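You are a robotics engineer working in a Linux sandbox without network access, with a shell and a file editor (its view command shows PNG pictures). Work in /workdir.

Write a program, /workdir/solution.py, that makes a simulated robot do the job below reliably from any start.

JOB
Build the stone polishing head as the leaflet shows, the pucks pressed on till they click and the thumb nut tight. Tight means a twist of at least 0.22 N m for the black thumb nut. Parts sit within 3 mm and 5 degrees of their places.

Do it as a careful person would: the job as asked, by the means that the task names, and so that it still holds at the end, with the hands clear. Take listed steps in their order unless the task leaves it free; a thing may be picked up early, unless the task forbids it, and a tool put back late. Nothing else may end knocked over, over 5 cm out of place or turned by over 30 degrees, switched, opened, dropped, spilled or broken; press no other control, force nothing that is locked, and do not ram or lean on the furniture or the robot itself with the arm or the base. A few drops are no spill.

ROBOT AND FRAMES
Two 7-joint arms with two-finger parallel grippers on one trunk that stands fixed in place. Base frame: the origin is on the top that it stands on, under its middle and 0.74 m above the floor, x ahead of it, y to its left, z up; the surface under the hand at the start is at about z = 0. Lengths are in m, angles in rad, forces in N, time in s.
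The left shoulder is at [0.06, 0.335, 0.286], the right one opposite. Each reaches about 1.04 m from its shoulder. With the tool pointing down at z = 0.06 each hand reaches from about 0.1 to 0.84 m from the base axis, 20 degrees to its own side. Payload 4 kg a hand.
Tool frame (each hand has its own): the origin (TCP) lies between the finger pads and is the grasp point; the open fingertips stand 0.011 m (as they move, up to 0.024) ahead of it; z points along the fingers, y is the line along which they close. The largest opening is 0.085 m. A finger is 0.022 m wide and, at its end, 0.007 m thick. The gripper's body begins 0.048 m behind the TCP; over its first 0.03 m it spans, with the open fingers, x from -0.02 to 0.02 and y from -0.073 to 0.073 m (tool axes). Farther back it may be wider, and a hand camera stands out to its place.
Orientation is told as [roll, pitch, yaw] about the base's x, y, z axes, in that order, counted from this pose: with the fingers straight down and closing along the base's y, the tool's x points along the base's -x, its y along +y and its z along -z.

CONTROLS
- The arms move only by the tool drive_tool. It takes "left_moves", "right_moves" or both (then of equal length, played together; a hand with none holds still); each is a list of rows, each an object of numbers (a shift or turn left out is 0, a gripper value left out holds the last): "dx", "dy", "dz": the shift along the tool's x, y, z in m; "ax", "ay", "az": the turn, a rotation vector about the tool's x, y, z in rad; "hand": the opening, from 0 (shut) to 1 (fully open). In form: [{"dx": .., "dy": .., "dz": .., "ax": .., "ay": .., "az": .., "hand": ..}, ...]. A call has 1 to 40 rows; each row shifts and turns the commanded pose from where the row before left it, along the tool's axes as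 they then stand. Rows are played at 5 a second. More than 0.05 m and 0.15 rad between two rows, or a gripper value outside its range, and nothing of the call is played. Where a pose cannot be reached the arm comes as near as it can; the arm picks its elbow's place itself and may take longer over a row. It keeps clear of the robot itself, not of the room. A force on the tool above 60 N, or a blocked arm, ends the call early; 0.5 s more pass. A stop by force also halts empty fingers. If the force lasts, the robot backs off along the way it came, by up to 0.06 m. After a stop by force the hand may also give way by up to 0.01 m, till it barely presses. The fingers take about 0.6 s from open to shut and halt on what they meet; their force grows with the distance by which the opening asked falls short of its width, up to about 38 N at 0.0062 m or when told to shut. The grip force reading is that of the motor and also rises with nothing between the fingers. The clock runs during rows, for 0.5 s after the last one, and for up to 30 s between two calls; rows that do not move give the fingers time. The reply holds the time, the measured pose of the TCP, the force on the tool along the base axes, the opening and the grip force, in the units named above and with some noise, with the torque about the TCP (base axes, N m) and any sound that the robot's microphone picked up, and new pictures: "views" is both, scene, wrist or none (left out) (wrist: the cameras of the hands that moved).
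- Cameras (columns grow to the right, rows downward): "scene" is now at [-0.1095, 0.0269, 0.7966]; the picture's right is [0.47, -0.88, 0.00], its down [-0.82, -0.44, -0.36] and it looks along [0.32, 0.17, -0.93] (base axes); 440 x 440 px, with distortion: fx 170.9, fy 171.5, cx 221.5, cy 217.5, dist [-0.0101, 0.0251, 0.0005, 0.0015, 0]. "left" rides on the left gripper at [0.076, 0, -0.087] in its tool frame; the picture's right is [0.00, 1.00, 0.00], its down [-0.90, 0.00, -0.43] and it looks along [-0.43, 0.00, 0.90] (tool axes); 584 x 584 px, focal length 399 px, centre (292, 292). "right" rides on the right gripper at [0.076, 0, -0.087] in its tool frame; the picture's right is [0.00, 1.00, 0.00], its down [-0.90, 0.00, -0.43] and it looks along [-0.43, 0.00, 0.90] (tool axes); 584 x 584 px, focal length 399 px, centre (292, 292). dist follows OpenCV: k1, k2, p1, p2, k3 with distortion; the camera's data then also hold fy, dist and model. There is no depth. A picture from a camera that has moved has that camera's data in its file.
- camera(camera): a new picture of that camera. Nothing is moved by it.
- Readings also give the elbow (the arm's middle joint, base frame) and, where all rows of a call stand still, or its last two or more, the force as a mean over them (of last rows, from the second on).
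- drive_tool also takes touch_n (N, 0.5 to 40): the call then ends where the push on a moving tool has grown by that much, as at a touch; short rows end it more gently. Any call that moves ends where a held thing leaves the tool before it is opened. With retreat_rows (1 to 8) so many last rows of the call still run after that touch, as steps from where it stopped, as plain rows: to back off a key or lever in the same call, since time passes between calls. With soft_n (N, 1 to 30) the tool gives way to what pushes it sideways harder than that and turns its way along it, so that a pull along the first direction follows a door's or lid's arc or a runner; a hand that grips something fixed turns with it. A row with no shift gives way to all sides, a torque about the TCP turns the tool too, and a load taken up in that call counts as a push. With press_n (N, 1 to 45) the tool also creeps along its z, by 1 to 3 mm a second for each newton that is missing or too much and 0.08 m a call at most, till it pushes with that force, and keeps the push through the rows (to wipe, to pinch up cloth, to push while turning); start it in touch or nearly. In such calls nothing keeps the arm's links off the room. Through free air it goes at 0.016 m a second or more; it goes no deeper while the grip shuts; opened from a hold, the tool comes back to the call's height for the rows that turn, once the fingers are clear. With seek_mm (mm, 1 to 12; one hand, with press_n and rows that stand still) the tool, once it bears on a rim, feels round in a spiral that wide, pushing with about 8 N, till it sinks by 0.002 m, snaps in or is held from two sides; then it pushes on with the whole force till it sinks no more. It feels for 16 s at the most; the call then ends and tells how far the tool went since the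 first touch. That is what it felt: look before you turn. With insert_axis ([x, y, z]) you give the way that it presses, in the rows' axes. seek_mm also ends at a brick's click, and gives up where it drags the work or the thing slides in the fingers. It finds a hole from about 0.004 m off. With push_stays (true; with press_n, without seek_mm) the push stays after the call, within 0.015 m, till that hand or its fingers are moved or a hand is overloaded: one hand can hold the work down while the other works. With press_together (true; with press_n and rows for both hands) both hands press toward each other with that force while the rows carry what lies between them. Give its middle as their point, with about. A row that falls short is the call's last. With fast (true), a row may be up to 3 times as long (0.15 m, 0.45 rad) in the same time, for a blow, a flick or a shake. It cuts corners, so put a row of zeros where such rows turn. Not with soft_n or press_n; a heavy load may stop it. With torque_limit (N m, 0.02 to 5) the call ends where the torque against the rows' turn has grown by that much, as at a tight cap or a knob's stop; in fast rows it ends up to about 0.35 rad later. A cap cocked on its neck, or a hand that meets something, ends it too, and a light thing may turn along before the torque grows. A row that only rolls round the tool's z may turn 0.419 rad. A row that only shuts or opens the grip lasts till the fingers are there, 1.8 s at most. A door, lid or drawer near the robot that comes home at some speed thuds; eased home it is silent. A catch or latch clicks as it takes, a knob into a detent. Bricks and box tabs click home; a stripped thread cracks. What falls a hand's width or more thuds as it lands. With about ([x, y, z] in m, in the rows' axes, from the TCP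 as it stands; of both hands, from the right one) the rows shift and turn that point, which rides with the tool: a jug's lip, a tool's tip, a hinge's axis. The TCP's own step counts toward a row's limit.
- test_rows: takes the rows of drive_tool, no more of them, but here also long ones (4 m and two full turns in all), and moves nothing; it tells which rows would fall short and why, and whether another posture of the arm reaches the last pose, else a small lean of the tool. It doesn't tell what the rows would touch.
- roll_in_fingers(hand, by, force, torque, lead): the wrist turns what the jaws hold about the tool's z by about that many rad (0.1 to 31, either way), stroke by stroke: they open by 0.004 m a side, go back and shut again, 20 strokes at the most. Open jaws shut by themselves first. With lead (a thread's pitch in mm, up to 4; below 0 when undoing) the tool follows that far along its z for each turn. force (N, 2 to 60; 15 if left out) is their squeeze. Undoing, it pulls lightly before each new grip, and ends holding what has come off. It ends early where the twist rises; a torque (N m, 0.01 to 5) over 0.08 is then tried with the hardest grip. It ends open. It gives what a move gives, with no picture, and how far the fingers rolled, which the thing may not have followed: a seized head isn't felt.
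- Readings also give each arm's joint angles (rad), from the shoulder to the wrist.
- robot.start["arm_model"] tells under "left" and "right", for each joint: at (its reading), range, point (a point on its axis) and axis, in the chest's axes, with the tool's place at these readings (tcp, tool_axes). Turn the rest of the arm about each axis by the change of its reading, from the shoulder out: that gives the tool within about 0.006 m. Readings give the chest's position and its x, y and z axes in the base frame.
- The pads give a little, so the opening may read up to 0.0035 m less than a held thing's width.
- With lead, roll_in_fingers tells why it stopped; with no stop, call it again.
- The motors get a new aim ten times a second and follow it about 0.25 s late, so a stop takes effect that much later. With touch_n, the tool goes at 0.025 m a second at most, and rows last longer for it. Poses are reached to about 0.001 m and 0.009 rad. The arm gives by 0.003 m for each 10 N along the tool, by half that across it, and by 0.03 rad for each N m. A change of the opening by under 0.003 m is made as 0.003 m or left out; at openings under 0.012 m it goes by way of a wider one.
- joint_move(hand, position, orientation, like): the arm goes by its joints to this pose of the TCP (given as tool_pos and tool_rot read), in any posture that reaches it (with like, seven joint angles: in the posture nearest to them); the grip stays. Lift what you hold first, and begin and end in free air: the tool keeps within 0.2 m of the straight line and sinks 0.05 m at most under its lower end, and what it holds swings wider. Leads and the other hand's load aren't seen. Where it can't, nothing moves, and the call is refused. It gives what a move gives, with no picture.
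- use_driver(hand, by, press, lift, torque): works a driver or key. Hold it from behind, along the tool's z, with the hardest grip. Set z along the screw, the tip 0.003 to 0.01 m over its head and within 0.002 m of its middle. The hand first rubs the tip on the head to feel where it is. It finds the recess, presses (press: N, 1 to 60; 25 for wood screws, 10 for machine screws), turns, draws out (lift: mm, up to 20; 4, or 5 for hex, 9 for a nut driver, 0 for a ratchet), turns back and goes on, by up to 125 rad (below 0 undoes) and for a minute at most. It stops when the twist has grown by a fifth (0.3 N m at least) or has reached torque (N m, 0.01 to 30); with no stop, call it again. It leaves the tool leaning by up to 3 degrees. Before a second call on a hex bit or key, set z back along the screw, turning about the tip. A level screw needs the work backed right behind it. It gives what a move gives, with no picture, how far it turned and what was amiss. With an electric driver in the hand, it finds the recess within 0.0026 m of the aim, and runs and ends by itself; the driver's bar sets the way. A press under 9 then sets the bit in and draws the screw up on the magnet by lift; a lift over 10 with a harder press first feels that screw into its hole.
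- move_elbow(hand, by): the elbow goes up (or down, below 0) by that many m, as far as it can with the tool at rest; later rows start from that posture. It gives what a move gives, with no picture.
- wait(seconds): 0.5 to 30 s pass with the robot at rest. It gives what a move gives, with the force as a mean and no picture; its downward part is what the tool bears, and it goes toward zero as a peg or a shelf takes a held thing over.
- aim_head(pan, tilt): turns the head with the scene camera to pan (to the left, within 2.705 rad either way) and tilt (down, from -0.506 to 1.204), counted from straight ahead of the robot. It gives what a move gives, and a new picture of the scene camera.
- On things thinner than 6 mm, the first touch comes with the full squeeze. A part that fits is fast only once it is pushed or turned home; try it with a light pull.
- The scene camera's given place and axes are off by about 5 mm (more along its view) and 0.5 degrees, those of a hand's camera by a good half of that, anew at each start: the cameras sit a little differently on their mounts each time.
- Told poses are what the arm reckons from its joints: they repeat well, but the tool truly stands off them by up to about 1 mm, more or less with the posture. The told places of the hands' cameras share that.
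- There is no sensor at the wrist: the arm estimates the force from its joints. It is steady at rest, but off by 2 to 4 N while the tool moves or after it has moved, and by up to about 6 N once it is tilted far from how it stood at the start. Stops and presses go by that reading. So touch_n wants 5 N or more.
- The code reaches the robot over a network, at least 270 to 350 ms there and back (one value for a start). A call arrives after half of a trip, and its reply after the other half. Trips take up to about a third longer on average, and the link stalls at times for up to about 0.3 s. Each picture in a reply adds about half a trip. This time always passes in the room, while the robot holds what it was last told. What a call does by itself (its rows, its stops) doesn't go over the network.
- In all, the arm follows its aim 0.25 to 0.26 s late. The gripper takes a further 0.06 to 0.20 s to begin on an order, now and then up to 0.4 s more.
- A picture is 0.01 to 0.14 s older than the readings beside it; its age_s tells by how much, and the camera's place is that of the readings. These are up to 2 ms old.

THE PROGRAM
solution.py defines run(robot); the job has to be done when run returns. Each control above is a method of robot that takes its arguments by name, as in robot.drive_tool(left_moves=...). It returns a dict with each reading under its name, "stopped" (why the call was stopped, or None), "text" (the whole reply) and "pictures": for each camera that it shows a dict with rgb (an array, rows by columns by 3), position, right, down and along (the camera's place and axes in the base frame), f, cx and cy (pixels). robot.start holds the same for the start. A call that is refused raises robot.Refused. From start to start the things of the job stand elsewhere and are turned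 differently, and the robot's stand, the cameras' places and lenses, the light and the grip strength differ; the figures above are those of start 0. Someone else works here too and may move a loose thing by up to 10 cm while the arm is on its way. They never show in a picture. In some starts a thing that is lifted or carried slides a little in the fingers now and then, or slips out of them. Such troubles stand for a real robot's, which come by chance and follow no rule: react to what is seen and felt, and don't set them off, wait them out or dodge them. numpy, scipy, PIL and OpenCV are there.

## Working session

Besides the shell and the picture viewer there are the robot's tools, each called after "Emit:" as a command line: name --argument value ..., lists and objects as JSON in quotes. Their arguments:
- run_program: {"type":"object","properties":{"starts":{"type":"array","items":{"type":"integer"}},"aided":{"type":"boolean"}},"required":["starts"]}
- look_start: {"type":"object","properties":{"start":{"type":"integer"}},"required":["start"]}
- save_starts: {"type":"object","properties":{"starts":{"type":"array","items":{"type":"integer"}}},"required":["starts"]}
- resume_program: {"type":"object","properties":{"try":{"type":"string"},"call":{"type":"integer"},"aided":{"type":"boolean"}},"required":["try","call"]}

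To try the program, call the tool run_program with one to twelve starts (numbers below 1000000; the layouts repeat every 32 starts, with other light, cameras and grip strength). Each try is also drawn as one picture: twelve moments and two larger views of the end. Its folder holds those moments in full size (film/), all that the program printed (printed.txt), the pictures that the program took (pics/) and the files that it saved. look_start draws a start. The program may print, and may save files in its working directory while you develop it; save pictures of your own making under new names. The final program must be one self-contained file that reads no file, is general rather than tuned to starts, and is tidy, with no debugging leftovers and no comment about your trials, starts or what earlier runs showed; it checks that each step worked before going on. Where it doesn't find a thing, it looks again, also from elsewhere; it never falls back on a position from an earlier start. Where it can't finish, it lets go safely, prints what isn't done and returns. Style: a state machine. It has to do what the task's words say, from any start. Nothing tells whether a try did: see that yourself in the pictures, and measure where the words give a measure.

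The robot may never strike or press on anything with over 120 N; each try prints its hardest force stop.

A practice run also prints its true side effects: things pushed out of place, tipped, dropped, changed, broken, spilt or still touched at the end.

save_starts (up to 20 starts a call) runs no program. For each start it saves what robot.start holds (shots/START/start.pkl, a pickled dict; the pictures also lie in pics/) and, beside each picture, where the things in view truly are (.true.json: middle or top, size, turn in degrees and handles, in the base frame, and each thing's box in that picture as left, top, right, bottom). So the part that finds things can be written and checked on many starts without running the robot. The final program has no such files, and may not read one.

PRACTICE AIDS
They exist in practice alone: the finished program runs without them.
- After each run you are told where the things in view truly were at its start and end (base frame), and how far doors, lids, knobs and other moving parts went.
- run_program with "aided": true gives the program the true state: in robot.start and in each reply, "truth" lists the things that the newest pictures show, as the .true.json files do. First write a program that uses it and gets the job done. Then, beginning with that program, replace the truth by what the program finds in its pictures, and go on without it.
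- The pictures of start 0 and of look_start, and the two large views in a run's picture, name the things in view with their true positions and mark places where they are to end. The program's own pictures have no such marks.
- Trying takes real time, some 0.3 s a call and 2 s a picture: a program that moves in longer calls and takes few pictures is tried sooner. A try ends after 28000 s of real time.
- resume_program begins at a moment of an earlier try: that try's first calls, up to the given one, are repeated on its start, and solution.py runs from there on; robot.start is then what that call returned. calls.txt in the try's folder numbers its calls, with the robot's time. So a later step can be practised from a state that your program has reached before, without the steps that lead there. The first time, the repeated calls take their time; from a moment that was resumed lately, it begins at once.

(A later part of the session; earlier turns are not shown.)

```bash
cd /workdir && cat src/b_vision.py; cat dev/strip.py; sed -n 140,202p runs/031_start234/calls.txt | tr '\n' ';'
```

```text
# -------------------------------------------------------------------- vision

def chroma(rgb):
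    """Brightness, and red and blue against green on a log scale."""
    smooth = cv2.GaussianBlur(rgb.astype(np.float32), (0, 0), 1.0)
    log = np.log(smooth + 6)
    return smooth, np.stack([log[..., 0] - log[..., 1], log[..., 2] - log[..., 1]], axis=-1)


def wood_tone(pictures):
    """The chroma of the table top in one camera's pictures: the most orange of their common colours."""
    smooth, tones = chroma(np.vstack([picture['rgb'] for picture in pictures]))
    tones = tones[(smooth[..., 1] > 45) & (tones[..., 0] < 0.45) & (tones[..., 1] > -0.7)]
    orange = tones @ [0.5, -0.87]
    tone = tones[orange > np.percentile(orange, 80)].mean(axis=0)
    for _ in range(6):
        tone = tones[length(tones - tone) < 0.09].mean(axis=0)
    return tone


class View:
    """A picture with its camera.  `clear` tells the pixels that the own hand leaves free."""

    def __init__(self, picture, tone, mount=(0,) * 6):
        self.rgb = picture['rgb'].astype(np.float32)
        if 'dist' in picture:
            lens = np.array([[picture['f'], 0, picture['cx']], [0, picture['f'], picture['cy']], [0, 0, 1]])
            self.rgb = cv2.undistort(self.rgb, lens, np.asarray(picture['dist']))
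        left, _, right = np.linalg.svd(np.column_stack([picture[axis] for axis in ('right', 'down', 'along')]))
        self.told = make_place(picture['position'], left @ right)
        self.place = self.told @ offset(mount)
        self.focal = picture['f']
        self.centre = np.array([picture['cx'], picture['cy']]) - 0.5
        self.clear = np.zeros(self.rgb.shape[:2], bool)
        self.clear[3:-3, 3:-3] = True
        self.colours = self._classify(tone)

    def _classify(self, tone):
        smooth, tones = chroma(self.rgb)
        red, blue = np.moveaxis(tones - tone, -1, 0)
        orange = 0.5 * red - 0.87 * blue
        wood = (abs(0.87 * red + 0.5 * blue) < 0.08) & (orange > -0.14) & (orange < 0.2)
        usual, bright = np.percentile(smooth[wood, 1], (50, 90)) if wood.any() else (110, 130)
        light = smooth[..., 1] / usual
        glare = smooth[..., :2].min(axis=-1) > 235
        colours = {'wood': wood & ~glare, 'red': (red > 0.3) & (blue > -0.25),
                   'green': (red < -0.33) & (blue < 0.2), 'blue': (blue > 0.44) & (red < -0.24),
                   'brass': (blue < -0.26) & (red < 0.3) | glare}
        # Small dark things and a wall in shade take on the hue of wood.
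        colours['bare'] = colours['wood'] & (light > 0.75 * cv2.morphologyEx(light, cv2.MORPH_CLOSE, np.ones((11, 11))))
        colours['table'] = colours['wood'] & (smooth[..., 1] > 0.5 * bright)
        colours['steel'] = (orange < -0.17) & ~colours['green'] & ~colours['blue'] | glare
        colours['dark'] = colours['steel'] & (light < 0.85) | (light < 0.2)
        colours['shiny'] = colours['brass'] | (light > 1)
        colours['bristle'] = (orange < -0.08) & ~colours['green'] & ~colours['blue']
        return colours

    @property
    def eye(self):
        return self.place[:3, 3]

    def project(self, points, place=None):
        place = self.place if place is None else place
        local = (points - place[:3, 3]) @ place[:3, :3]
        flat = np.clip(local[..., :2] / np.maximum(local[..., 2:], 1e-3), -4, 4)
        return flat * self.focal + self.centre

    def read(self, layer, pixels):
        """The values of a layer at the pixels; those outside read as its border."""
        index = np.clip(np.rint(pixels), 0, np.array(layer.shape[::-1]) - 1).astype(int)
        return layer[index[..., 1], index[..., 0]]

    def shows(self, colour, points):
        return self.read(self.colours[colour] & self.clear, self.project(points))

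    def without(self, place, hulls, margin):
        """A copy of `clear` without the hulls of these sets of points, grown by a margin in pixels."""
        covered = np.zeros(self.clear.shape, np.uint8)
        for points in hulls:
            pixels = np.rint(self.project(apply(place, points))).astype(np.int32)
            cv2.fillConvexPoly(covered, cv2.convexHull(pixels), 1)
        return self.clear & ~cv2.dilate(covered, np.ones((2 * margin + 1,) * 2, np.uint8)).astype(bool)

    def cover(self, centres, radius):
        """Takes balls round these points, such as an arm's links, out of `clear`."""
        covered = np.zeros(self.clear.shape, np.uint8)
        depths = (centres - self.eye) @ self.place[:3, 2]
        for centre, depth in zip(centres[depths > 0.04], depths[depths > 0.04]):
            size = self.focal * radius * length(centre - self.eye) / depth ** 2
            if length(centre - self.eye) < 2.2 * depth:
                cv2.circle(covered, np.rint(self.project(centre)).astype(int).tolist(), int(size), 1, -1)
        self.clear &= covered == 0

    def contrast(self, colour, known):
        """A layer that is up to 1 where a colour stands out, -1 where it is not, and 0 on the known things."""
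        clear = np.all([self.clear] + [self.without(thing.place, thing.kind.shape.corners(), 3) for thing in known], 0)
        shown = 1.0 * (self.colours[colour] & clear)
        common = excess(cv2.GaussianBlur(shown, (0, 0), 40), 0.3) / 0.7
        return cv2.GaussianBlur(np.where(self.colours[colour], shown - common, -1.0 * self.clear), (0, 0), 1.0)

    def edge_strength(self, pixels, normals, reach):
        """The colour gradient across each edge point, at steps of half a pixel within the reach."""
        steps = np.arange(-2 * reach - 4, 2 * reach + 5) / 2
        across = pixels[:, None] + normals[:, None] * steps[:, None]
        along = normals[:, None, ::-1] * [1, -1]
        profile = sum(cv2.remap(self.rgb, (across + k * along).astype(np.float32), None, cv2.INTER_LINEAR,
                                borderMode=cv2.BORDER_REPLICATE) for k in (-1.2, 0, 1.2)) / 3
        profile = 2 * profile - 1.3 * profile.mean(axis=-1, keepdims=True)  # Hue counts more than shade.
        return 2 * length(ndimage.gaussian_filter1d(profile, 1.2, axis=1, order=1))[:, 4:-4]


def match(view, shape, place, span, step, yaws=(0.0,), least=0.65):
    """Shifts and turns a shape till its marks best show their colours.  Gives (score, place).

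    At least the share `least` of the marks has to be in view for a full score.
    """
    shifts = np.arange(-round(span / step), round(span / step) + 1) * step
    shifts = lattice(shifts, shifts, (0,))
    best = (0.0, place)
    for yaw in yaws:
        turned = place @ level(yaw=yaw)
        eye = apply(inverse(turned), view.eye)
        shares = []
        for colour, points in shape.marks:
            pixels = view.project(apply(turned, points[~shape.hides(points, eye)]) + shifts[:, None])
            seen = view.read(view.clear, pixels)
            hits = (view.read(view.colours[colour], pixels) & seen).sum(axis=1)
            shares.append(hits / np.maximum(seen.sum(axis=1), least * seen.shape[1] + 1e-6))
        scores = np.prod(shares, axis=0)
        if scores.max() > best[0]:
            top = shifts[scores.argmax()]
            plateau = (scores > 0.97 * scores.max()) & (length(shifts - top) < 4 * step)
            best = (scores.max(), level(*shifts[plateau].mean(axis=0)) @ turned)
    return best


def candidates(view, kind):
    """Points of the table over which a patch of the kind's colour and size lies."""
    colour, inner, outer, height = kind.patch
    cell = 0.002 if outer < 0.05 else 0.004
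    ticks = np.arange(-0.5, 0.5, cell)
    middle = view.eye + view.place[:3, 2] * view.eye[2] / max(-view.place[2, 2], 0.7)
    ground = np.stack(np.broadcast_arrays(middle[0] + ticks[:, None], middle[1] + ticks, height), axis=-1)
    patch = view.shows(colour, ground).astype(np.float32)
    side = np.arange(-int(outer / cell) - 10, int(outer / cell) + 11) * cell
    radius = np.hypot(side[:, None], side)
    inside = (radius >= inner) & (radius <= outer)
    beyond = (radius > outer + 5 * cell) & (radius < outer + 10 * cell)
    response = cv2.filter2D(patch, -1, inside / inside.sum() - beyond / beyond.sum(), borderType=cv2.BORDER_CONSTANT)
    peaks = (response > 0.3) & (response == ndimage.maximum_filter(response, 15))
    return ground[peaks][np.argsort(-response[peaks])][:, :2]


def spot(view, kind):
    """The score and place of each thing of a kind that a picture shows standing on the table."""
    found, tried = [], []
    for point in candidates(view, kind):
        if len(tried) == 14 or any(length(point - other) < 0.025 for other in tried):
            continue
        tried.append(point)
        place = level(*point)
        if kind is BRUSH:
            _, place = match(view, kind.shape, place, 0.045, 0.005, np.arange(24) * TURN / 24)
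        yaws = np.arange(-3, 4) * 0.05 if kind is BRUSH else (0.0,)
        score, place = match(view, kind.shape, place, 0.01, 0.0015, yaws)
        if score > 0.4:
            found.append((score, place))
    found.sort(key=lambda sighting: -sighting[0])
    return [(score, place) for i, (score, place) in enumerate(found)
            if all(length(place[:2, 3] - better[:2, 3]) > 1.2 * kind.radius for _, better in found[:i])]


class Edges:
    """The points on a shape's edges that a view can see."""

    def __init__(self, view, shape, place, clear=None):
        clear = view.clear if clear is None else clear
        keep = view.read(clear, view.project(apply(place, shape.points)))
        keep[keep] = ~shape.hides(shape.points[keep], apply(inverse(place), view.eye))
        self.view, self.points, self.tangents = view, shape.points[keep], shape.tangents[keep]

    def linearise(self, project, count):
        """Pixels, normals and the motion across the edge per unit of each of the parameters."""
        pixels = project(self.points, np.zeros(count))
        along = project(self.points + self.tangents * 1e-4, np.zeros(count)) - pixels
        normals = unit(along[:, ::-1] * [1, -1])
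        motion = [((project(self.points, step) - pixels) * normals).sum(axis=1) for step in np.eye(count) * 1e-5]
        return pixels, normals, np.transpose(motion) / 1e-5

    def misses(self, pixels, normals, reach):
        """How far the picture's edge lies from each point, and how much that counts."""
        strength = self.view.edge_strength(pixels, normals, reach)
        peak = strength.argmax(axis=1)
        inner = np.clip(peak, 1, 4 * reach - 1)
        before, top, after = (strength[np.arange(len(peak)), inner + k] for k in (-1, 0, 1))
        miss = (inner + 0.5 * (before - after) / np.minimum(before - 2 * top + after, -1e-6)) / 2 - reach
        sure = (peak == inner) * np.clip((top - 2.5) / 6, 0, 1)
        return np.where(sure > 0, miss, 0), sure


def robust_step(motion, miss, sure, prior, sigma):
    """The least-squares step that removes the misses, with a pull of the parameters back by `prior`."""
    free = sigma > 0
    step = np.zeros(len(sigma))
    for scale in (2.0, 1.0, 0.6, 0.6):
        weights = 0.2 * sure / (1 + ((miss - motion @ step) / scale) ** 2)
        weighted = motion[:, free].T * weights
        step[free] = np.linalg.solve(weighted @ motion[:, free] + np.diag(sigma[free] ** -2.0),
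                                     weighted @ miss - prior[free] / sigma[free] ** 2)
    return step


Fit = namedtuple('Fit', 'place share')


def fit(view, shape, place, span, sigma, clear=None):
    """Lays a shape's edges on the picture's.  Gives the place and the share of edge points that agree.

    span and sigma hold, for the three shifts and three turns in the shape's frame, how far
    to search and how far the place may be off (0: not at all).
    """
    span, sigma, moved = np.array(span, float), np.array(sigma, float), np.zeros(6)
    edges = Edges(view, shape, place, clear)
    if len(edges.points) < 12:
        return Fit(place, 0.0)

    def project(points, step):
        return view.project(apply(place @ offset(moved + step), points))

    for _ in range(2):
        pixels, normals, motion = edges.linearise(project, 6)
        travel = np.percentile(abs(motion), 90, axis=0) * span
        most = 15 if np.count_nonzero(span) < 3 else 8
        counts = np.minimum(np.ceil(travel), most).astype(int)
        steps = lattice(*[np.linspace(-s, s, 2 * n + 1) for s, n in zip(span, counts)])
        shifts = steps @ motion.T
        reach = int(abs(shifts).max()) + 2
        strength = view.edge_strength(pixels, normals, reach)
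        strength = strength / (strength + 12)
        strength = ndimage.gaussian_filter1d(strength, max(1.0, travel.max() / most), axis=1)
        scores = strength[np.arange(len(pixels)), np.rint(2 * (shifts + reach)).astype(int)].sum(axis=1)
        moved += steps[scores.argmax()]
        span = span * 1.5 / np.maximum(counts, 1.5)
    edges = Edges(view, shape, place @ offset(moved), clear)
    if len(edges.points) < 12:
        return Fit(place, 0.0)
    for reach in (3, 2, 2, 2):
        pixels, normals, motion = edges.linearise(project, 6)
        miss, sure = edges.misses(pixels, normals, reach)
        moved += robust_step(motion, miss, sure, moved, sigma)
    tolerance = np.clip(0.6 * MM * view.focal / length(view.eye - place[:3, 3]), 1.0, 1.7)
    return Fit(place @ offset(moved), np.mean((sure > 0.15) & (abs(miss) < tolerance)))


def best_turn(view, shape, place, period, clear=None):
    """The place, turned about its z so that the shape's edges meet the strongest edges of the picture."""
    def strength(turned):
        edges = Edges(view, shape, turned, clear)
        if len(edges.points) < 12:
            return 0.0
        pixels, normals, _ = edges.linearise(lambda points, _: view.project(apply(turned, points)), 1)
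        peaks = view.edge_strength(pixels, normals, 2).max(axis=1)
        return np.mean(peaks / (peaks + 12))

    return max((place @ level(yaw=yaw) for yaw in np.arange(-period / 2, period / 2, 0.03)), key=strength)


def fit_at_any_depth(view, kind, shape, place):
    """Fits a thing in the view of a camera that may sit a centimetre off along its axis."""
    turn, fits = 0.1 * bool(kind.period), []
    for depth in np.linspace(-0.012, 0.012, 7):
        _, start = match(view, kind.shape, level(*depth * view.place[:3, 2]) @ place, 0.012, 0.0015)
        fits.append(fit(view, shape, start, (0.003, 0.003, 0, 0, 0, turn), (0.01, 0.01, 0.01, 0.01, 0.01, turn)))
    return max(fits, key=lambda found: found.share)


def find_astray(views, kind, centre, known, floor):
    """Searches all places and leans near a point for a part whose colour the known things do not account for.

    floor gives the height of what is known to stand under any points.  Gives the share of the
    part that shows its colour, and its place.
    """
    random = np.random.default_rng(0)
    points, normals = kind.shape.faces(kind.patch[1], *kind.band)
    middle = level(*points.mean(axis=0))
    layers = [view.contrast(kind.patch[0], [thing for thing in known if thing.kind.patch[0] == kind.patch[0]])
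              for view in views]

    def agreement(places, count, strictness):
        """The area in the pictures that speaks for each place, and the whole area that the part covers."""
        chosen = random.choice(len(points), count)
        axes = places[:, :3, :3].transpose(0, 2, 1)
        spots, facing = places[:, None, :3, 3] + points[chosen] @ axes, normals[chosen] @ axes
        areas = np.array([excess((facing * (view.eye - spots)).sum(axis=-1), 0) / length(view.eye - spots) ** 3
                          for view in views])
        values = np.array([view.read(layer, view.project(spots)) for view, layer in zip(views, layers)])
        values = np.maximum(values, -strictness) - 2 * (spots[..., 2] < floor(spots) - 0.002)
        return (areas * values).mean(axis=(0, 2)), areas.mean(axis=(0, 2))

    def scatter(count, lean, yaw):
        leans = Rotation.from_rotvec(random.normal(size=(count, 3)) * (lean, lean, 0))
        return (leans * Rotation.from_rotvec(random.normal(size=(count, 3)) * (0, 0, yaw))).as_matrix()

    seeds = np.r_[centre[:2], 0] + random.uniform((-0.2, -0.2, 0), (0.2, 0.2, 0.08), (300000, 3))
    shown = sum(view.read(layer, view.project(seeds)) for view, layer in zip(views, layers))
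    seeds = seeds[np.argsort(np.where(seeds[:, 2] > floor(seeds), -shown, np.inf))]
    seeds, axes = seeds[np.geomspace(20, 4000, 8000).astype(int) - 20], scatter(8000, 0.6, 9)
    places = make_place(seeds - (axes @ random.choice(points, 8000)[..., None])[..., 0], axes)
    for spread, strictness in zip(np.geomspace(0.01, 0.0004, 30), np.linspace(0.1, 1.5, 30)):
        best = places[np.argsort(-agreement(places, 300, strictness)[0])[:int(20 + 12000 * spread)]]
        turn = spread / max(kind.radius, 0.025)
        steps = make_place(random.normal(size=(700, 3)) * spread / 2, scatter(700, turn, turn))
        places = np.vstack([best, random.choice(best, 700) @ middle @ steps @ inverse(middle)])
    scores, areas = agreement(best, 3000, 1)
    place = best[scores.argmax()]
    if place[2, 2] < 0 and kind not in (PUCK, BRUSH):  # The others look the same both ways up.
        place = place @ middle @ offset([0, 0, 0, np.pi, 0, 0]) @ inverse(middle)
    return (scores / areas)[scores.argmax()], place


def fit_mount(views, shape, places, guess, turn):
    """Finds how the camera sits on its mount from several views of one thing on the table.

    places holds where each view by itself puts the thing, and turn how far its yaw may be off.
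    Gives the mount's error, the thing's place and the share of edge points that agree.
    """
    sigma = np.array([0.003, 0.003, 0.005, 0.006, 0.006, 0.006, 0.01, 0.01, 0.0003, 0.002, 0.002, turn])
    edges = [Edges(view, shape, place) for view, place in zip(views, places)]
    state = np.zeros(12)
    for round_ in range(7):
        rows = []
        for edge, place in zip(edges, places):
            def project(points, step, view=edge.view):
                total = state + step
                return view.project(apply(guess @ offset(total[6:]), points), view.told @ offset(total[:6]))

            pixels, normals, motion = edge.linearise(project, 12)
            if round_ < 3:
                miss = ((edge.view.project(apply(place, edge.points)) - pixels) * normals).sum(axis=1)
                rows.append((motion, miss, np.ones(len(miss))))
            else:
                rows.append((motion, *edge.misses(pixels, normals, 2)))
        motion, miss, sure = (np.concatenate(column) for column in zip(*rows))
        state += robust_step(motion, miss, sure, state, sigma)
    return state[:6], guess @ offset(state[6:]), np.mean((sure > 0.15) & (abs(miss) < 1.0))
import sys,glob,os
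from PIL import Image,ImageDraw
ims=[]
for a in sys.argv[1:]:
    r,s,lo,n=a.split(':')
    ps=[p for p in sorted(glob.glob(f'/workdir/runs/{int(r):03d}_start{s}/pics/*.png'),key=lambda p:int(os.path.basename(p).split('_')[0])) if 'scene' not in p and int(os.path.basename(p).split('_')[0])>=int(lo)][:int(n)]
    for p in ps:
        im=Image.open(p).convert('RGB').resize((260,260)); ImageDraw.Draw(im).text((4,4),s+' '+os.path.basename(p),fill=(255,255,0)); ims.append(im)
W=6;M=Image.new('RGB',(260*W,260*((len(ims)+W-1)//W)))
for i,im in enumerate(ims): M.paste(im,(260*(i%W),260*(i//W)))
M.save('/workdir/dev/m.png')
140 317.2 s drive_tool;141 318.5 s drive_tool;142 320.4 s drive_tool;143 321.5 s drive_tool;144 323.2 s drive_tool;145 324.7 s drive_tool;146 327.4 s drive_tool;147 329.9 s drive_tool;148 330.9 s drive_tool;149 333.3 s drive_tool;150 334.3 s drive_tool;151 337.4 s drive_tool;152 338.9 s drive_tool;153 340.3 s drive_tool;154 341.8 s drive_tool;155 343.4 s drive_tool;156 344.7 s drive_tool;157 346.6 s drive_tool;158 348.1 s drive_tool;159 349.1 s drive_tool;160 351.2 s drive_tool;161 353.8 s drive_tool;162 355.1 s drive_tool;163 356.2 s drive_tool;164 358.2 s drive_tool;165 361.2 s drive_tool;166 362.5 s drive_tool;167 364.4 s drive_tool;168 365.5 s drive_tool;169 367.2 s drive_tool;170 368.7 s drive_tool;171 370.5 s drive_tool;172 371.9 s drive_tool;173 373.2 s drive_tool;174 374.9 s drive_tool;175 379.1 s drive_tool;176 380.2 s drive_tool;177 384.4 s drive_tool;178 385.5 s drive_tool;179 388.2 s drive_tool;180 389.3 s drive_tool;181 393.4 s drive_tool;182 394.4 s drive_tool;183 411.0 s drive_tool;184 412.1 s drive_tool;185 420.4 s joint_move;186 422.3 s joint_move;187 424.6 s joint_move;188 426.5 s joint_move;189 427.6 s drive_tool;190 436.4 s joint_move;191 438.4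 s joint_move;192 440.3 s joint_move;193 442.2 s joint_move;194 446.5 s joint_move;195 450.4 s joint_move;196 452.8 s joint_move;197 454.7 s joint_move;198 456.7 s joint_move;199 458.8 s joint_move;200 459.8 s drive_tool;201 468.0 s joint_move;202 470.3 s joint_move;
```

```bash
cd /workdir && cat src/e_plan.py && python3 dev/strip.py 31:234:189:24
```

```text
# ------------------------------------------------------------------ planning

TILTS = [0.0] + [side * tilt for tilt in (0.1, 0.2, 0.29, 0.37, 0.44, 0.51, 0.58, 0.66) for side in (-1, 1)]
ALL_ROUND = np.arange(36) * TURN / 36
HOVER = 0.05  # of the hand over a grasp, for a last look
CARRY = 0.068  # of a carried part's foot over the table; the splash ring may droop and goes higher
PICK_PLAY, RELEASE_PLAY = 0.012, 0.007  # how much wider than a part the fingers open


def holds(kind):
    """The poses that the hand can take on a part, in the part's frame."""
    flips = (np.pi, 0.0) if kind in (BRUSH, SPLASH) else (0.0,)
    poses = np.array([(0, 0, 0, flip + TURN / 4 * (kind is SPLASH), tilt) for flip in flips for tilt in TILTS])
    heading, tilt = poses[:, 3:].T
    # A tilted pad reaches low with one corner only, so that corner goes to the part's middle.
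    poses[:, :2] = [SPLASH_WALL * (kind is SPLASH), 0] - (0.02 * tilt).clip(-0.006, 0.006)[:, None] * direction(heading)
    poses[:, 2] = kind.tips + FINGER_HALF_WIDTH * abs(np.sin(tilt))
    poses[:, :3] -= tip_reach(kind.width) * tool_axes(poses)[..., 2]
    return poses


def stances(thing):
    """A part that has gone astray, once for each way in which it can be gripped and stood on the table."""
    kind = thing.kind
    if thing.place[2, 2] < -0.6:  # Upside down: it is stood on its end first, and righted from there.
        on_end = offset([0.024, 0, 0.017 if kind is BRUSH else 0.011, 0, -TURN / 4, 0])
        frames = [(level(yaw=yaw) @ on_end, kind.width) for yaw in (ALL_ROUND[::3] if kind is PUCK else (0,))]
    elif kind is BRUSH:
        frames = [(level(), kind.width), (level(yaw=TURN / 4), 0.048)]
    else:
        return [thing]
    return [Thing(kind._replace(shape=Shape().add(kind.shape, inverse(frame)), width=width, period=TURN / 2),
                  thing.place @ frame, thing.worth) for frame, width in frames]


def turned_poses(place, local, turns):
    """Poses given in a part's frame, for each turn of the part at that place (poses x turns x 5)."""
    return place_pose(np.array([place @ level(yaw=turn) for turn in turns]) @ pose_place(local)[:, None])


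def alike(poses, pose, shift, turn):
    return ((length(poses[..., :2] - pose[:2]) < shift) & (abs(wrap(poses[..., 3] - pose[3])) < turn)
            & (abs(poses[..., 4] - pose[4]) < turn / 2))


# hold: the hand's pose in the part's frame.  play: how much wider than the part the fingers open
# to take it.  pick and put: the hand's poses at both ends.  step: the step that is done, or None
# if the part is only set down where a better hold on it can be had.
Plan = namedtuple('Plan', 'cost arm thing hold play pick put step')


class Planner:
    """Chooses the hand, its poses and its routes."""

    def __init__(self, table):
        self.table = table
        self.failed = []

    def grasps(self, arm, kind, place, local, turns, play, relief):
        """The poses for these holds and turns, and what each costs."""
        poses = turned_poses(place, local, turns)
        points = hand_points(kind.width + play)
        costs = arm.costs(poses, points, relief) + 2 * poses[..., 4] ** 2
        costs[costs < np.inf] += 0.3 * arm.costs(raised(poses[costs < np.inf], CARRY), points, relief)
        costs += 3 * excess(poses[..., 4], 0) ** 2  # The camera gets a flat view on that side.
        for failed_arm, pose in self.failed:
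            costs += 1.5 * (failed_arm is arm) * alike(poses, pose, 0.03, 0.4)
        return poses, costs

    def picks(self, arm, thing, local, play, relief):
        """The plans, as yet without an end, that begin with one of these holds on a thing."""
        turns = np.arange(0, TURN - 0.01, thing.kind.period) if thing.kind.period else ALL_ROUND
        poses, costs = self.grasps(arm, thing.kind, thing.place, local, turns, play, relief)
        askew = abs(tool_axes(poses)[..., 1] @ thing.place[:3, 2])
        costs += np.where(askew < 0.62, 4 * askew + 15 * excess(askew, 0.17), np.inf)
        return [(k, Plan(costs[k, turn], arm, thing, local[k], play, poses[k, turn], None, None))
                for k, turn in np.argwhere(costs < np.inf)]

    def puts(self, arm, step, local, relief):
        turns = (0.0,) if step.kind is BRUSH else ALL_ROUND
        poses, costs = self.grasps(arm, step.kind, self.table.disc @ step.site, local, turns, RELEASE_PLAY, relief)
        if step.kind is NUT:  # It needs room for a sixth of a turn.
            costs = np.max([np.roll(costs, k, axis=1) for k in range(7)], axis=0)
        return poses, costs + 6 * poses[..., 4] ** 2 + (2.5 if step.kind is NUT else 0.7) * abs(poses[..., 4])

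    def plan(self, things, steps, current):
        """The cheapest way to get one of these things nearer to one of these steps, or None."""
        kind, arms = steps[0].kind, self.table.arms
        local, relief = holds(kind), self.table.relief()
        puts = [(arm, step, *self.puts(arm, step, local, relief)) for arm in arms for step in steps]
        finisher, _, _, last_costs = min(puts, key=lambda put: put[3].min())
        plans = []
        for thing, arm in itertools.product(things, arms):
            for k, plan in self.picks(arm, thing, local, PICK_PLAY, self.table.relief(thing)):
                cost = plan.cost + 0.4 * (arm is not current)
                plans.append(plan._replace(cost=cost + last_costs.min() + 1.6))
                plans += [plan._replace(cost=cost + costs[k].min(), put=poses[k, costs[k].argmin()], step=step)
                          for putter, step, poses, costs in puts if putter is arm]
        return self.cheapest(plans, finisher, local[last_costs.min(axis=1).argmin()])

    def rescue(self, thing, current):
        """The cheapest way to take a part that leans or lies on something to a bare spot, or None."""
        relief, plans = self.table.relief(), []
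        headroom = np.vstack(list(thing.kind.shape.corners()))[:, 2].max() - thing.kind.tips
        for stance, arm, play, share in itertools.product(stances(thing), self.table.arms,
                                                          (PICK_PLAY, RELEASE_PLAY, 0.004), (0.1, 0.35, 0.6)):
            extra = 0.4 * (arm is not current) + share + 150 * (PICK_PLAY - play)
            picks = self.picks(arm, stance, raised(holds(stance.kind), share * headroom), play, relief)
            plans += [plan._replace(cost=plan.cost + extra) for _, plan in picks]
        return self.cheapest(plans, current, holds(thing.kind)[0])

    def cheapest(self, plans, next_arm, next_hold):
        """The cheapest of these plans for which there is a way to the part, and a way on with it."""
        barred = []
        for plan in sorted((plan for plan in plans if plan.cost < np.inf), key=lambda plan: plan.cost):
            if any(plan.arm is other.arm and (unreached or plan.step is other.step)
                   and alike(plan.pick, other.pick, 0.03, 0.7) for other, unreached in barred):
                continue
            reached = self.reaches(plan.arm, raised(plan.pick, HOVER))
            if reached and plan.step is None:
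                plan = plan._replace(put=self.set_down(plan, next_arm, next_hold))
            if reached and plan.put is not None and self.carriage(plan, plan.pick, inverse(pose_place(plan.hold))):
                return plan
            barred.append((plan, not reached))
        return None

    def set_down(self, plan, next_arm, next_hold):
        """A pose at a bare spot where the plan's hand can leave its part and the next hold be taken."""
        kind, relief = plan.thing.kind, self.table.relief(plan.thing)
        bare = (relief.heights == 0) & ~self.table.unexplained() & self.table.inside(GROUND, 0.02)
        room = cv2.distanceTransform(bare.astype(np.uint8), cv2.DIST_L2, 5)[::10, ::10] * CELL
        spots = GROUND[::10, ::10]
        need = length(kind.shape.points[:, :2]).max() + 0.015
        guess = 40 * excess(need + 0.02, room) + 0.5 * length(spots[..., :2] - plan.pick[:2])
        for arm in (plan.arm, next_arm):
            guess += 10 * excess(abs(length((spots - arm.shoulder)[..., :2]) - 0.47), 0.14)
        options = []
        for point, rough in sorted(zip(spots[room > need], guess[room > need]), key=lambda pair: pair[1])[:60:3]:
            place = level(*point)
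            (puts,), (costs,) = self.grasps(plan.arm, kind, place, plan.hold[None], ALL_ROUND, PICK_PLAY, relief)
            (picks,), (after,) = self.grasps(next_arm, kind, place, next_hold[None], ALL_ROUND, PICK_PLAY, relief)
            totals = rough + costs + (after if kind is BRUSH else after.min())
            k = totals.argmin()
            options.append((totals[k], puts[k], picks[k if kind is BRUSH else after.argmin()]))
        for total, put, pick in sorted(options, key=lambda option: option[0]):
            if total < np.inf and self.reaches(next_arm, raised(pick, HOVER)):
                return put
        return None

    def route(self, arm, start, goal, floor, points, centre=(0.0, 0.0)):
        """Legs of poses that lead to the goal with the TCP no lower than the floor on the way, or None.

        The way curves round the shoulder, and the points (tool frame) have to stay clear on it.
        The hand turns about a centre that is given in the level frame of its heading.
        """
        def lever(poses):
            return centre[0] * direction(poses[:, 3]) + centre[1] * direction(poses[:, 3] + TURN / 4)

        relief, ends = self.table.relief(), np.array([start, goal])
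        wrists = bearing(arm.posture(ends)[1])
        ends[:, 3] = wrists + wrap(ends[:, 3] - wrists)
        spokes = ends[:, :2] + lever(ends) - arm.shoulder[:2]
        radii, azimuths = length(spokes), wrists + wrap(bearing(spokes) - wrists)
        best = (np.inf, None)
        for height, bulge in lattice((floor, floor + 0.06, 0.24, 0.34), (0, -0.07, 0.07, -0.15, 0.15, -0.25, 0.25)):
            detour = 3 * abs(height - floor) + 2 * abs(bulge)
            if detour >= best[0]:
                continue
            first, last = np.maximum(ends, [-np.inf, -np.inf, height, -np.inf, -np.inf])
            span = length([np.ptp(radii), np.ptp(azimuths) * radii.max(), last[2] - first[2], np.pi * bulge])
            count = int(max(span / 0.038, length(last[3:] - first[3:]) / 0.125)) + 1
            shares = np.linspace(0, 1, 3 * count + 1)
            poses = np.linspace(first, last, len(shares))
            radius = np.interp(shares, (0, 1), radii) + bulge * np.sin(np.pi * shares)
            azimuth = np.interp(shares, (0, 1), azimuths)
            poses[:, :2] = arm.shoulder[:2] + radius[:, None] * direction(azimuth) - lever(poses)
            costs = arm.costs(raised(poses, -0.006), points, relief)
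            costs[:3] = np.minimum(costs[:3], 5)
            cost = detour + costs.max() + costs.mean()
            if cost < best[0]:
                best = (cost, poses[::3])
        if best[1] is None:
            return None
        legs = np.array_split(best[1][1:], len(best[1]) // 14 + 1)
        if best[1][0, 2] > ends[0, 2] + 0.002:
            legs.insert(0, best[1][:1])
        if best[1][-1, 2] > ends[1, 2] + 0.002:
            legs.append(ends[1:])
        return legs

    def errand(self, arm, start, goal, opening):
        """The route of an empty hand."""
        return self.route(arm, start, goal, CARRY + 0.025, hand_points(opening))

    def reaches(self, arm, pose):
        return self.errand(arm, self.ready_pose(arm), pose, 0.07) is not None

    def carriage(self, plan, start, held):
        """The route of a hand that holds the plan's part, to over where it is to be put."""
        kind, hold = plan.thing.kind, plan.hold
        goal = np.r_[plan.put[:2], CARRY + 0.016 * (kind is SPLASH) + hold[2], plan.put[3:]]
        points = np.vstack([hand_points(kind.width), apply(held, kind.shape.points[::2])])
        return self.route(plan.arm, start, goal, goal[2], points, apply(level(yaw=-hold[3]), -hold[:3]))

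    def sweep(self, arm, plan):
        """How far the hand can turn with the nut either way from its pose at the stud."""
        turns = np.arange(-25, 26) * TURN / 36
        site = level(*(self.table.disc @ plan.step.site)[:3, 3], plan.put[3] - plan.hold[3])
        poses = turned_poses(site, plan.hold[None], turns)[0]
        costs = arm.costs(poses, hand_points(NUT.width + RELEASE_PLAY), self.table.relief())
        good = costs < costs[19:26].max() + 0.35
        low = 25 - np.argmin(np.r_[good[24::-1], False])
        high = min(25 + np.argmin(np.r_[good[26:], False]), low + 25)
        return turns[[low, high]]

    def ready_pose(self, arm, twist=0.0):
        """High over the table, before the arm's own shoulder."""
        return arm.around(-0.4 * arm.side, 0.33, 0.71, twist)

    def rest_pose(self, arm):
        """High up and as far out to the arm's own side as the table reaches."""
        azimuths = arm.side * np.linspace(0.9, -0.5, 8)
        poses = np.array([arm.around(azimuth, 0.27, 0.74, tilt=-1.1) for azimuth in azimuths])
        outside = ~self.table.inside(poses, 0.13)
        return poses[outside.argmin() if not outside.all() else -1]

    def studies(self, arm, thing):
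        """Poses, high enough to clear all parts, from which the camera sees a thing from up to four sides."""
        relief, point, chosen = self.table.relief(), thing.place[:3, 3], []
        azimuth = bearing(point - arm.shoulder)
        for twist, far in ((-2.0, 1.0), (-0.7, 1.25), (0.7, 0.9), (2.0, 1.1)):
            poses = lattice((0,), (0,), (0,), azimuth - twist + np.linspace(-0.5, 0.5, 5), TILTS[:11])
            sight = apply(CAMERA, np.array([0, -0.08, 1]) * max(0.12 + thing.kind.radius, 0.2) * far)
            poses[:, :3] = point - tool_axes(poses) @ sight
            costs = arm.costs(raised(poses, -0.01), hand_points(FULL_OPENING), relief) + 3 * poses[:, 4] ** 2
            if costs.min() < 3 and self.reaches(arm, poses[costs.argmin()]):
                chosen.append(poses[costs.argmin()])
        return chosen

    def in_sight(self, pose, points):
        """How well the hand's camera would see these points of the table from a pose."""
        camera = pose_place(pose) @ CAMERA
        local = apply(inverse(camera), points)
        right, down = np.moveaxis(local[..., :2] / np.maximum(local[..., 2:], 0.01), -1, 0)
        shown = (abs(right) < 0.62) & (down > -0.62) & (down < 0.25) & (length(local) < 0.65)
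        rays = points[..., :2] - camera[:2, 3]
        for foot in [np.zeros(2)] + [arm.shoulder[:2] for arm in self.table.arms]:
            nearest = (rays @ (foot - camera[:2, 3]) / (length(rays) ** 2 + 1e-9)).clip(0, 1)
            shown &= length(camera[:2, 3] + nearest[..., None] * rays - foot) > 0.07
        return shown / length(local) ** 2

    def viewpoint(self, kind, current, tried):
        """The arm and pose from which the camera is the most likely to find a thing of this kind."""
        table, best = self.table, (0.0, None, None)
        relief, reach = table.relief(), np.min([length((GROUND - arm.shoulder)[..., :2]) for arm in table.arms], axis=0)
        doubt = table.doubt * (1 + 30 * table.hints[kind.name]) * (relief.heights == 0) * table.inside(GROUND)
        doubt = cv2.blur(doubt * (reach < 0.85), (8, 8))[::8, ::8]
        keep = doubt > 0.005 * doubt.max()
        for arm in table.arms:
            poses = np.array([arm.around(azimuth, radius, 0.62, twist) for azimuth, radius, twist in
                              lattice(np.linspace(-2.4, 2.4, 17), (0.34, 0.45, 0.58), np.linspace(-2.2, 2.2, 6))])
            for pose, cost in zip(poses, arm.costs(poses, hand_points(FULL_OPENING), relief)):
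                if cost < 1.5 and not any(alike(pose, other, 0.08, 0.6) for other in tried):
                    gain = doubt[keep] @ self.in_sight(pose, GROUND[::8, ::8][keep]) * (1.0 if arm is current else 0.6)
                    if gain > best[0] and self.reaches(arm, pose):
                        best = (gain, arm, pose)
        return best[1:]
```

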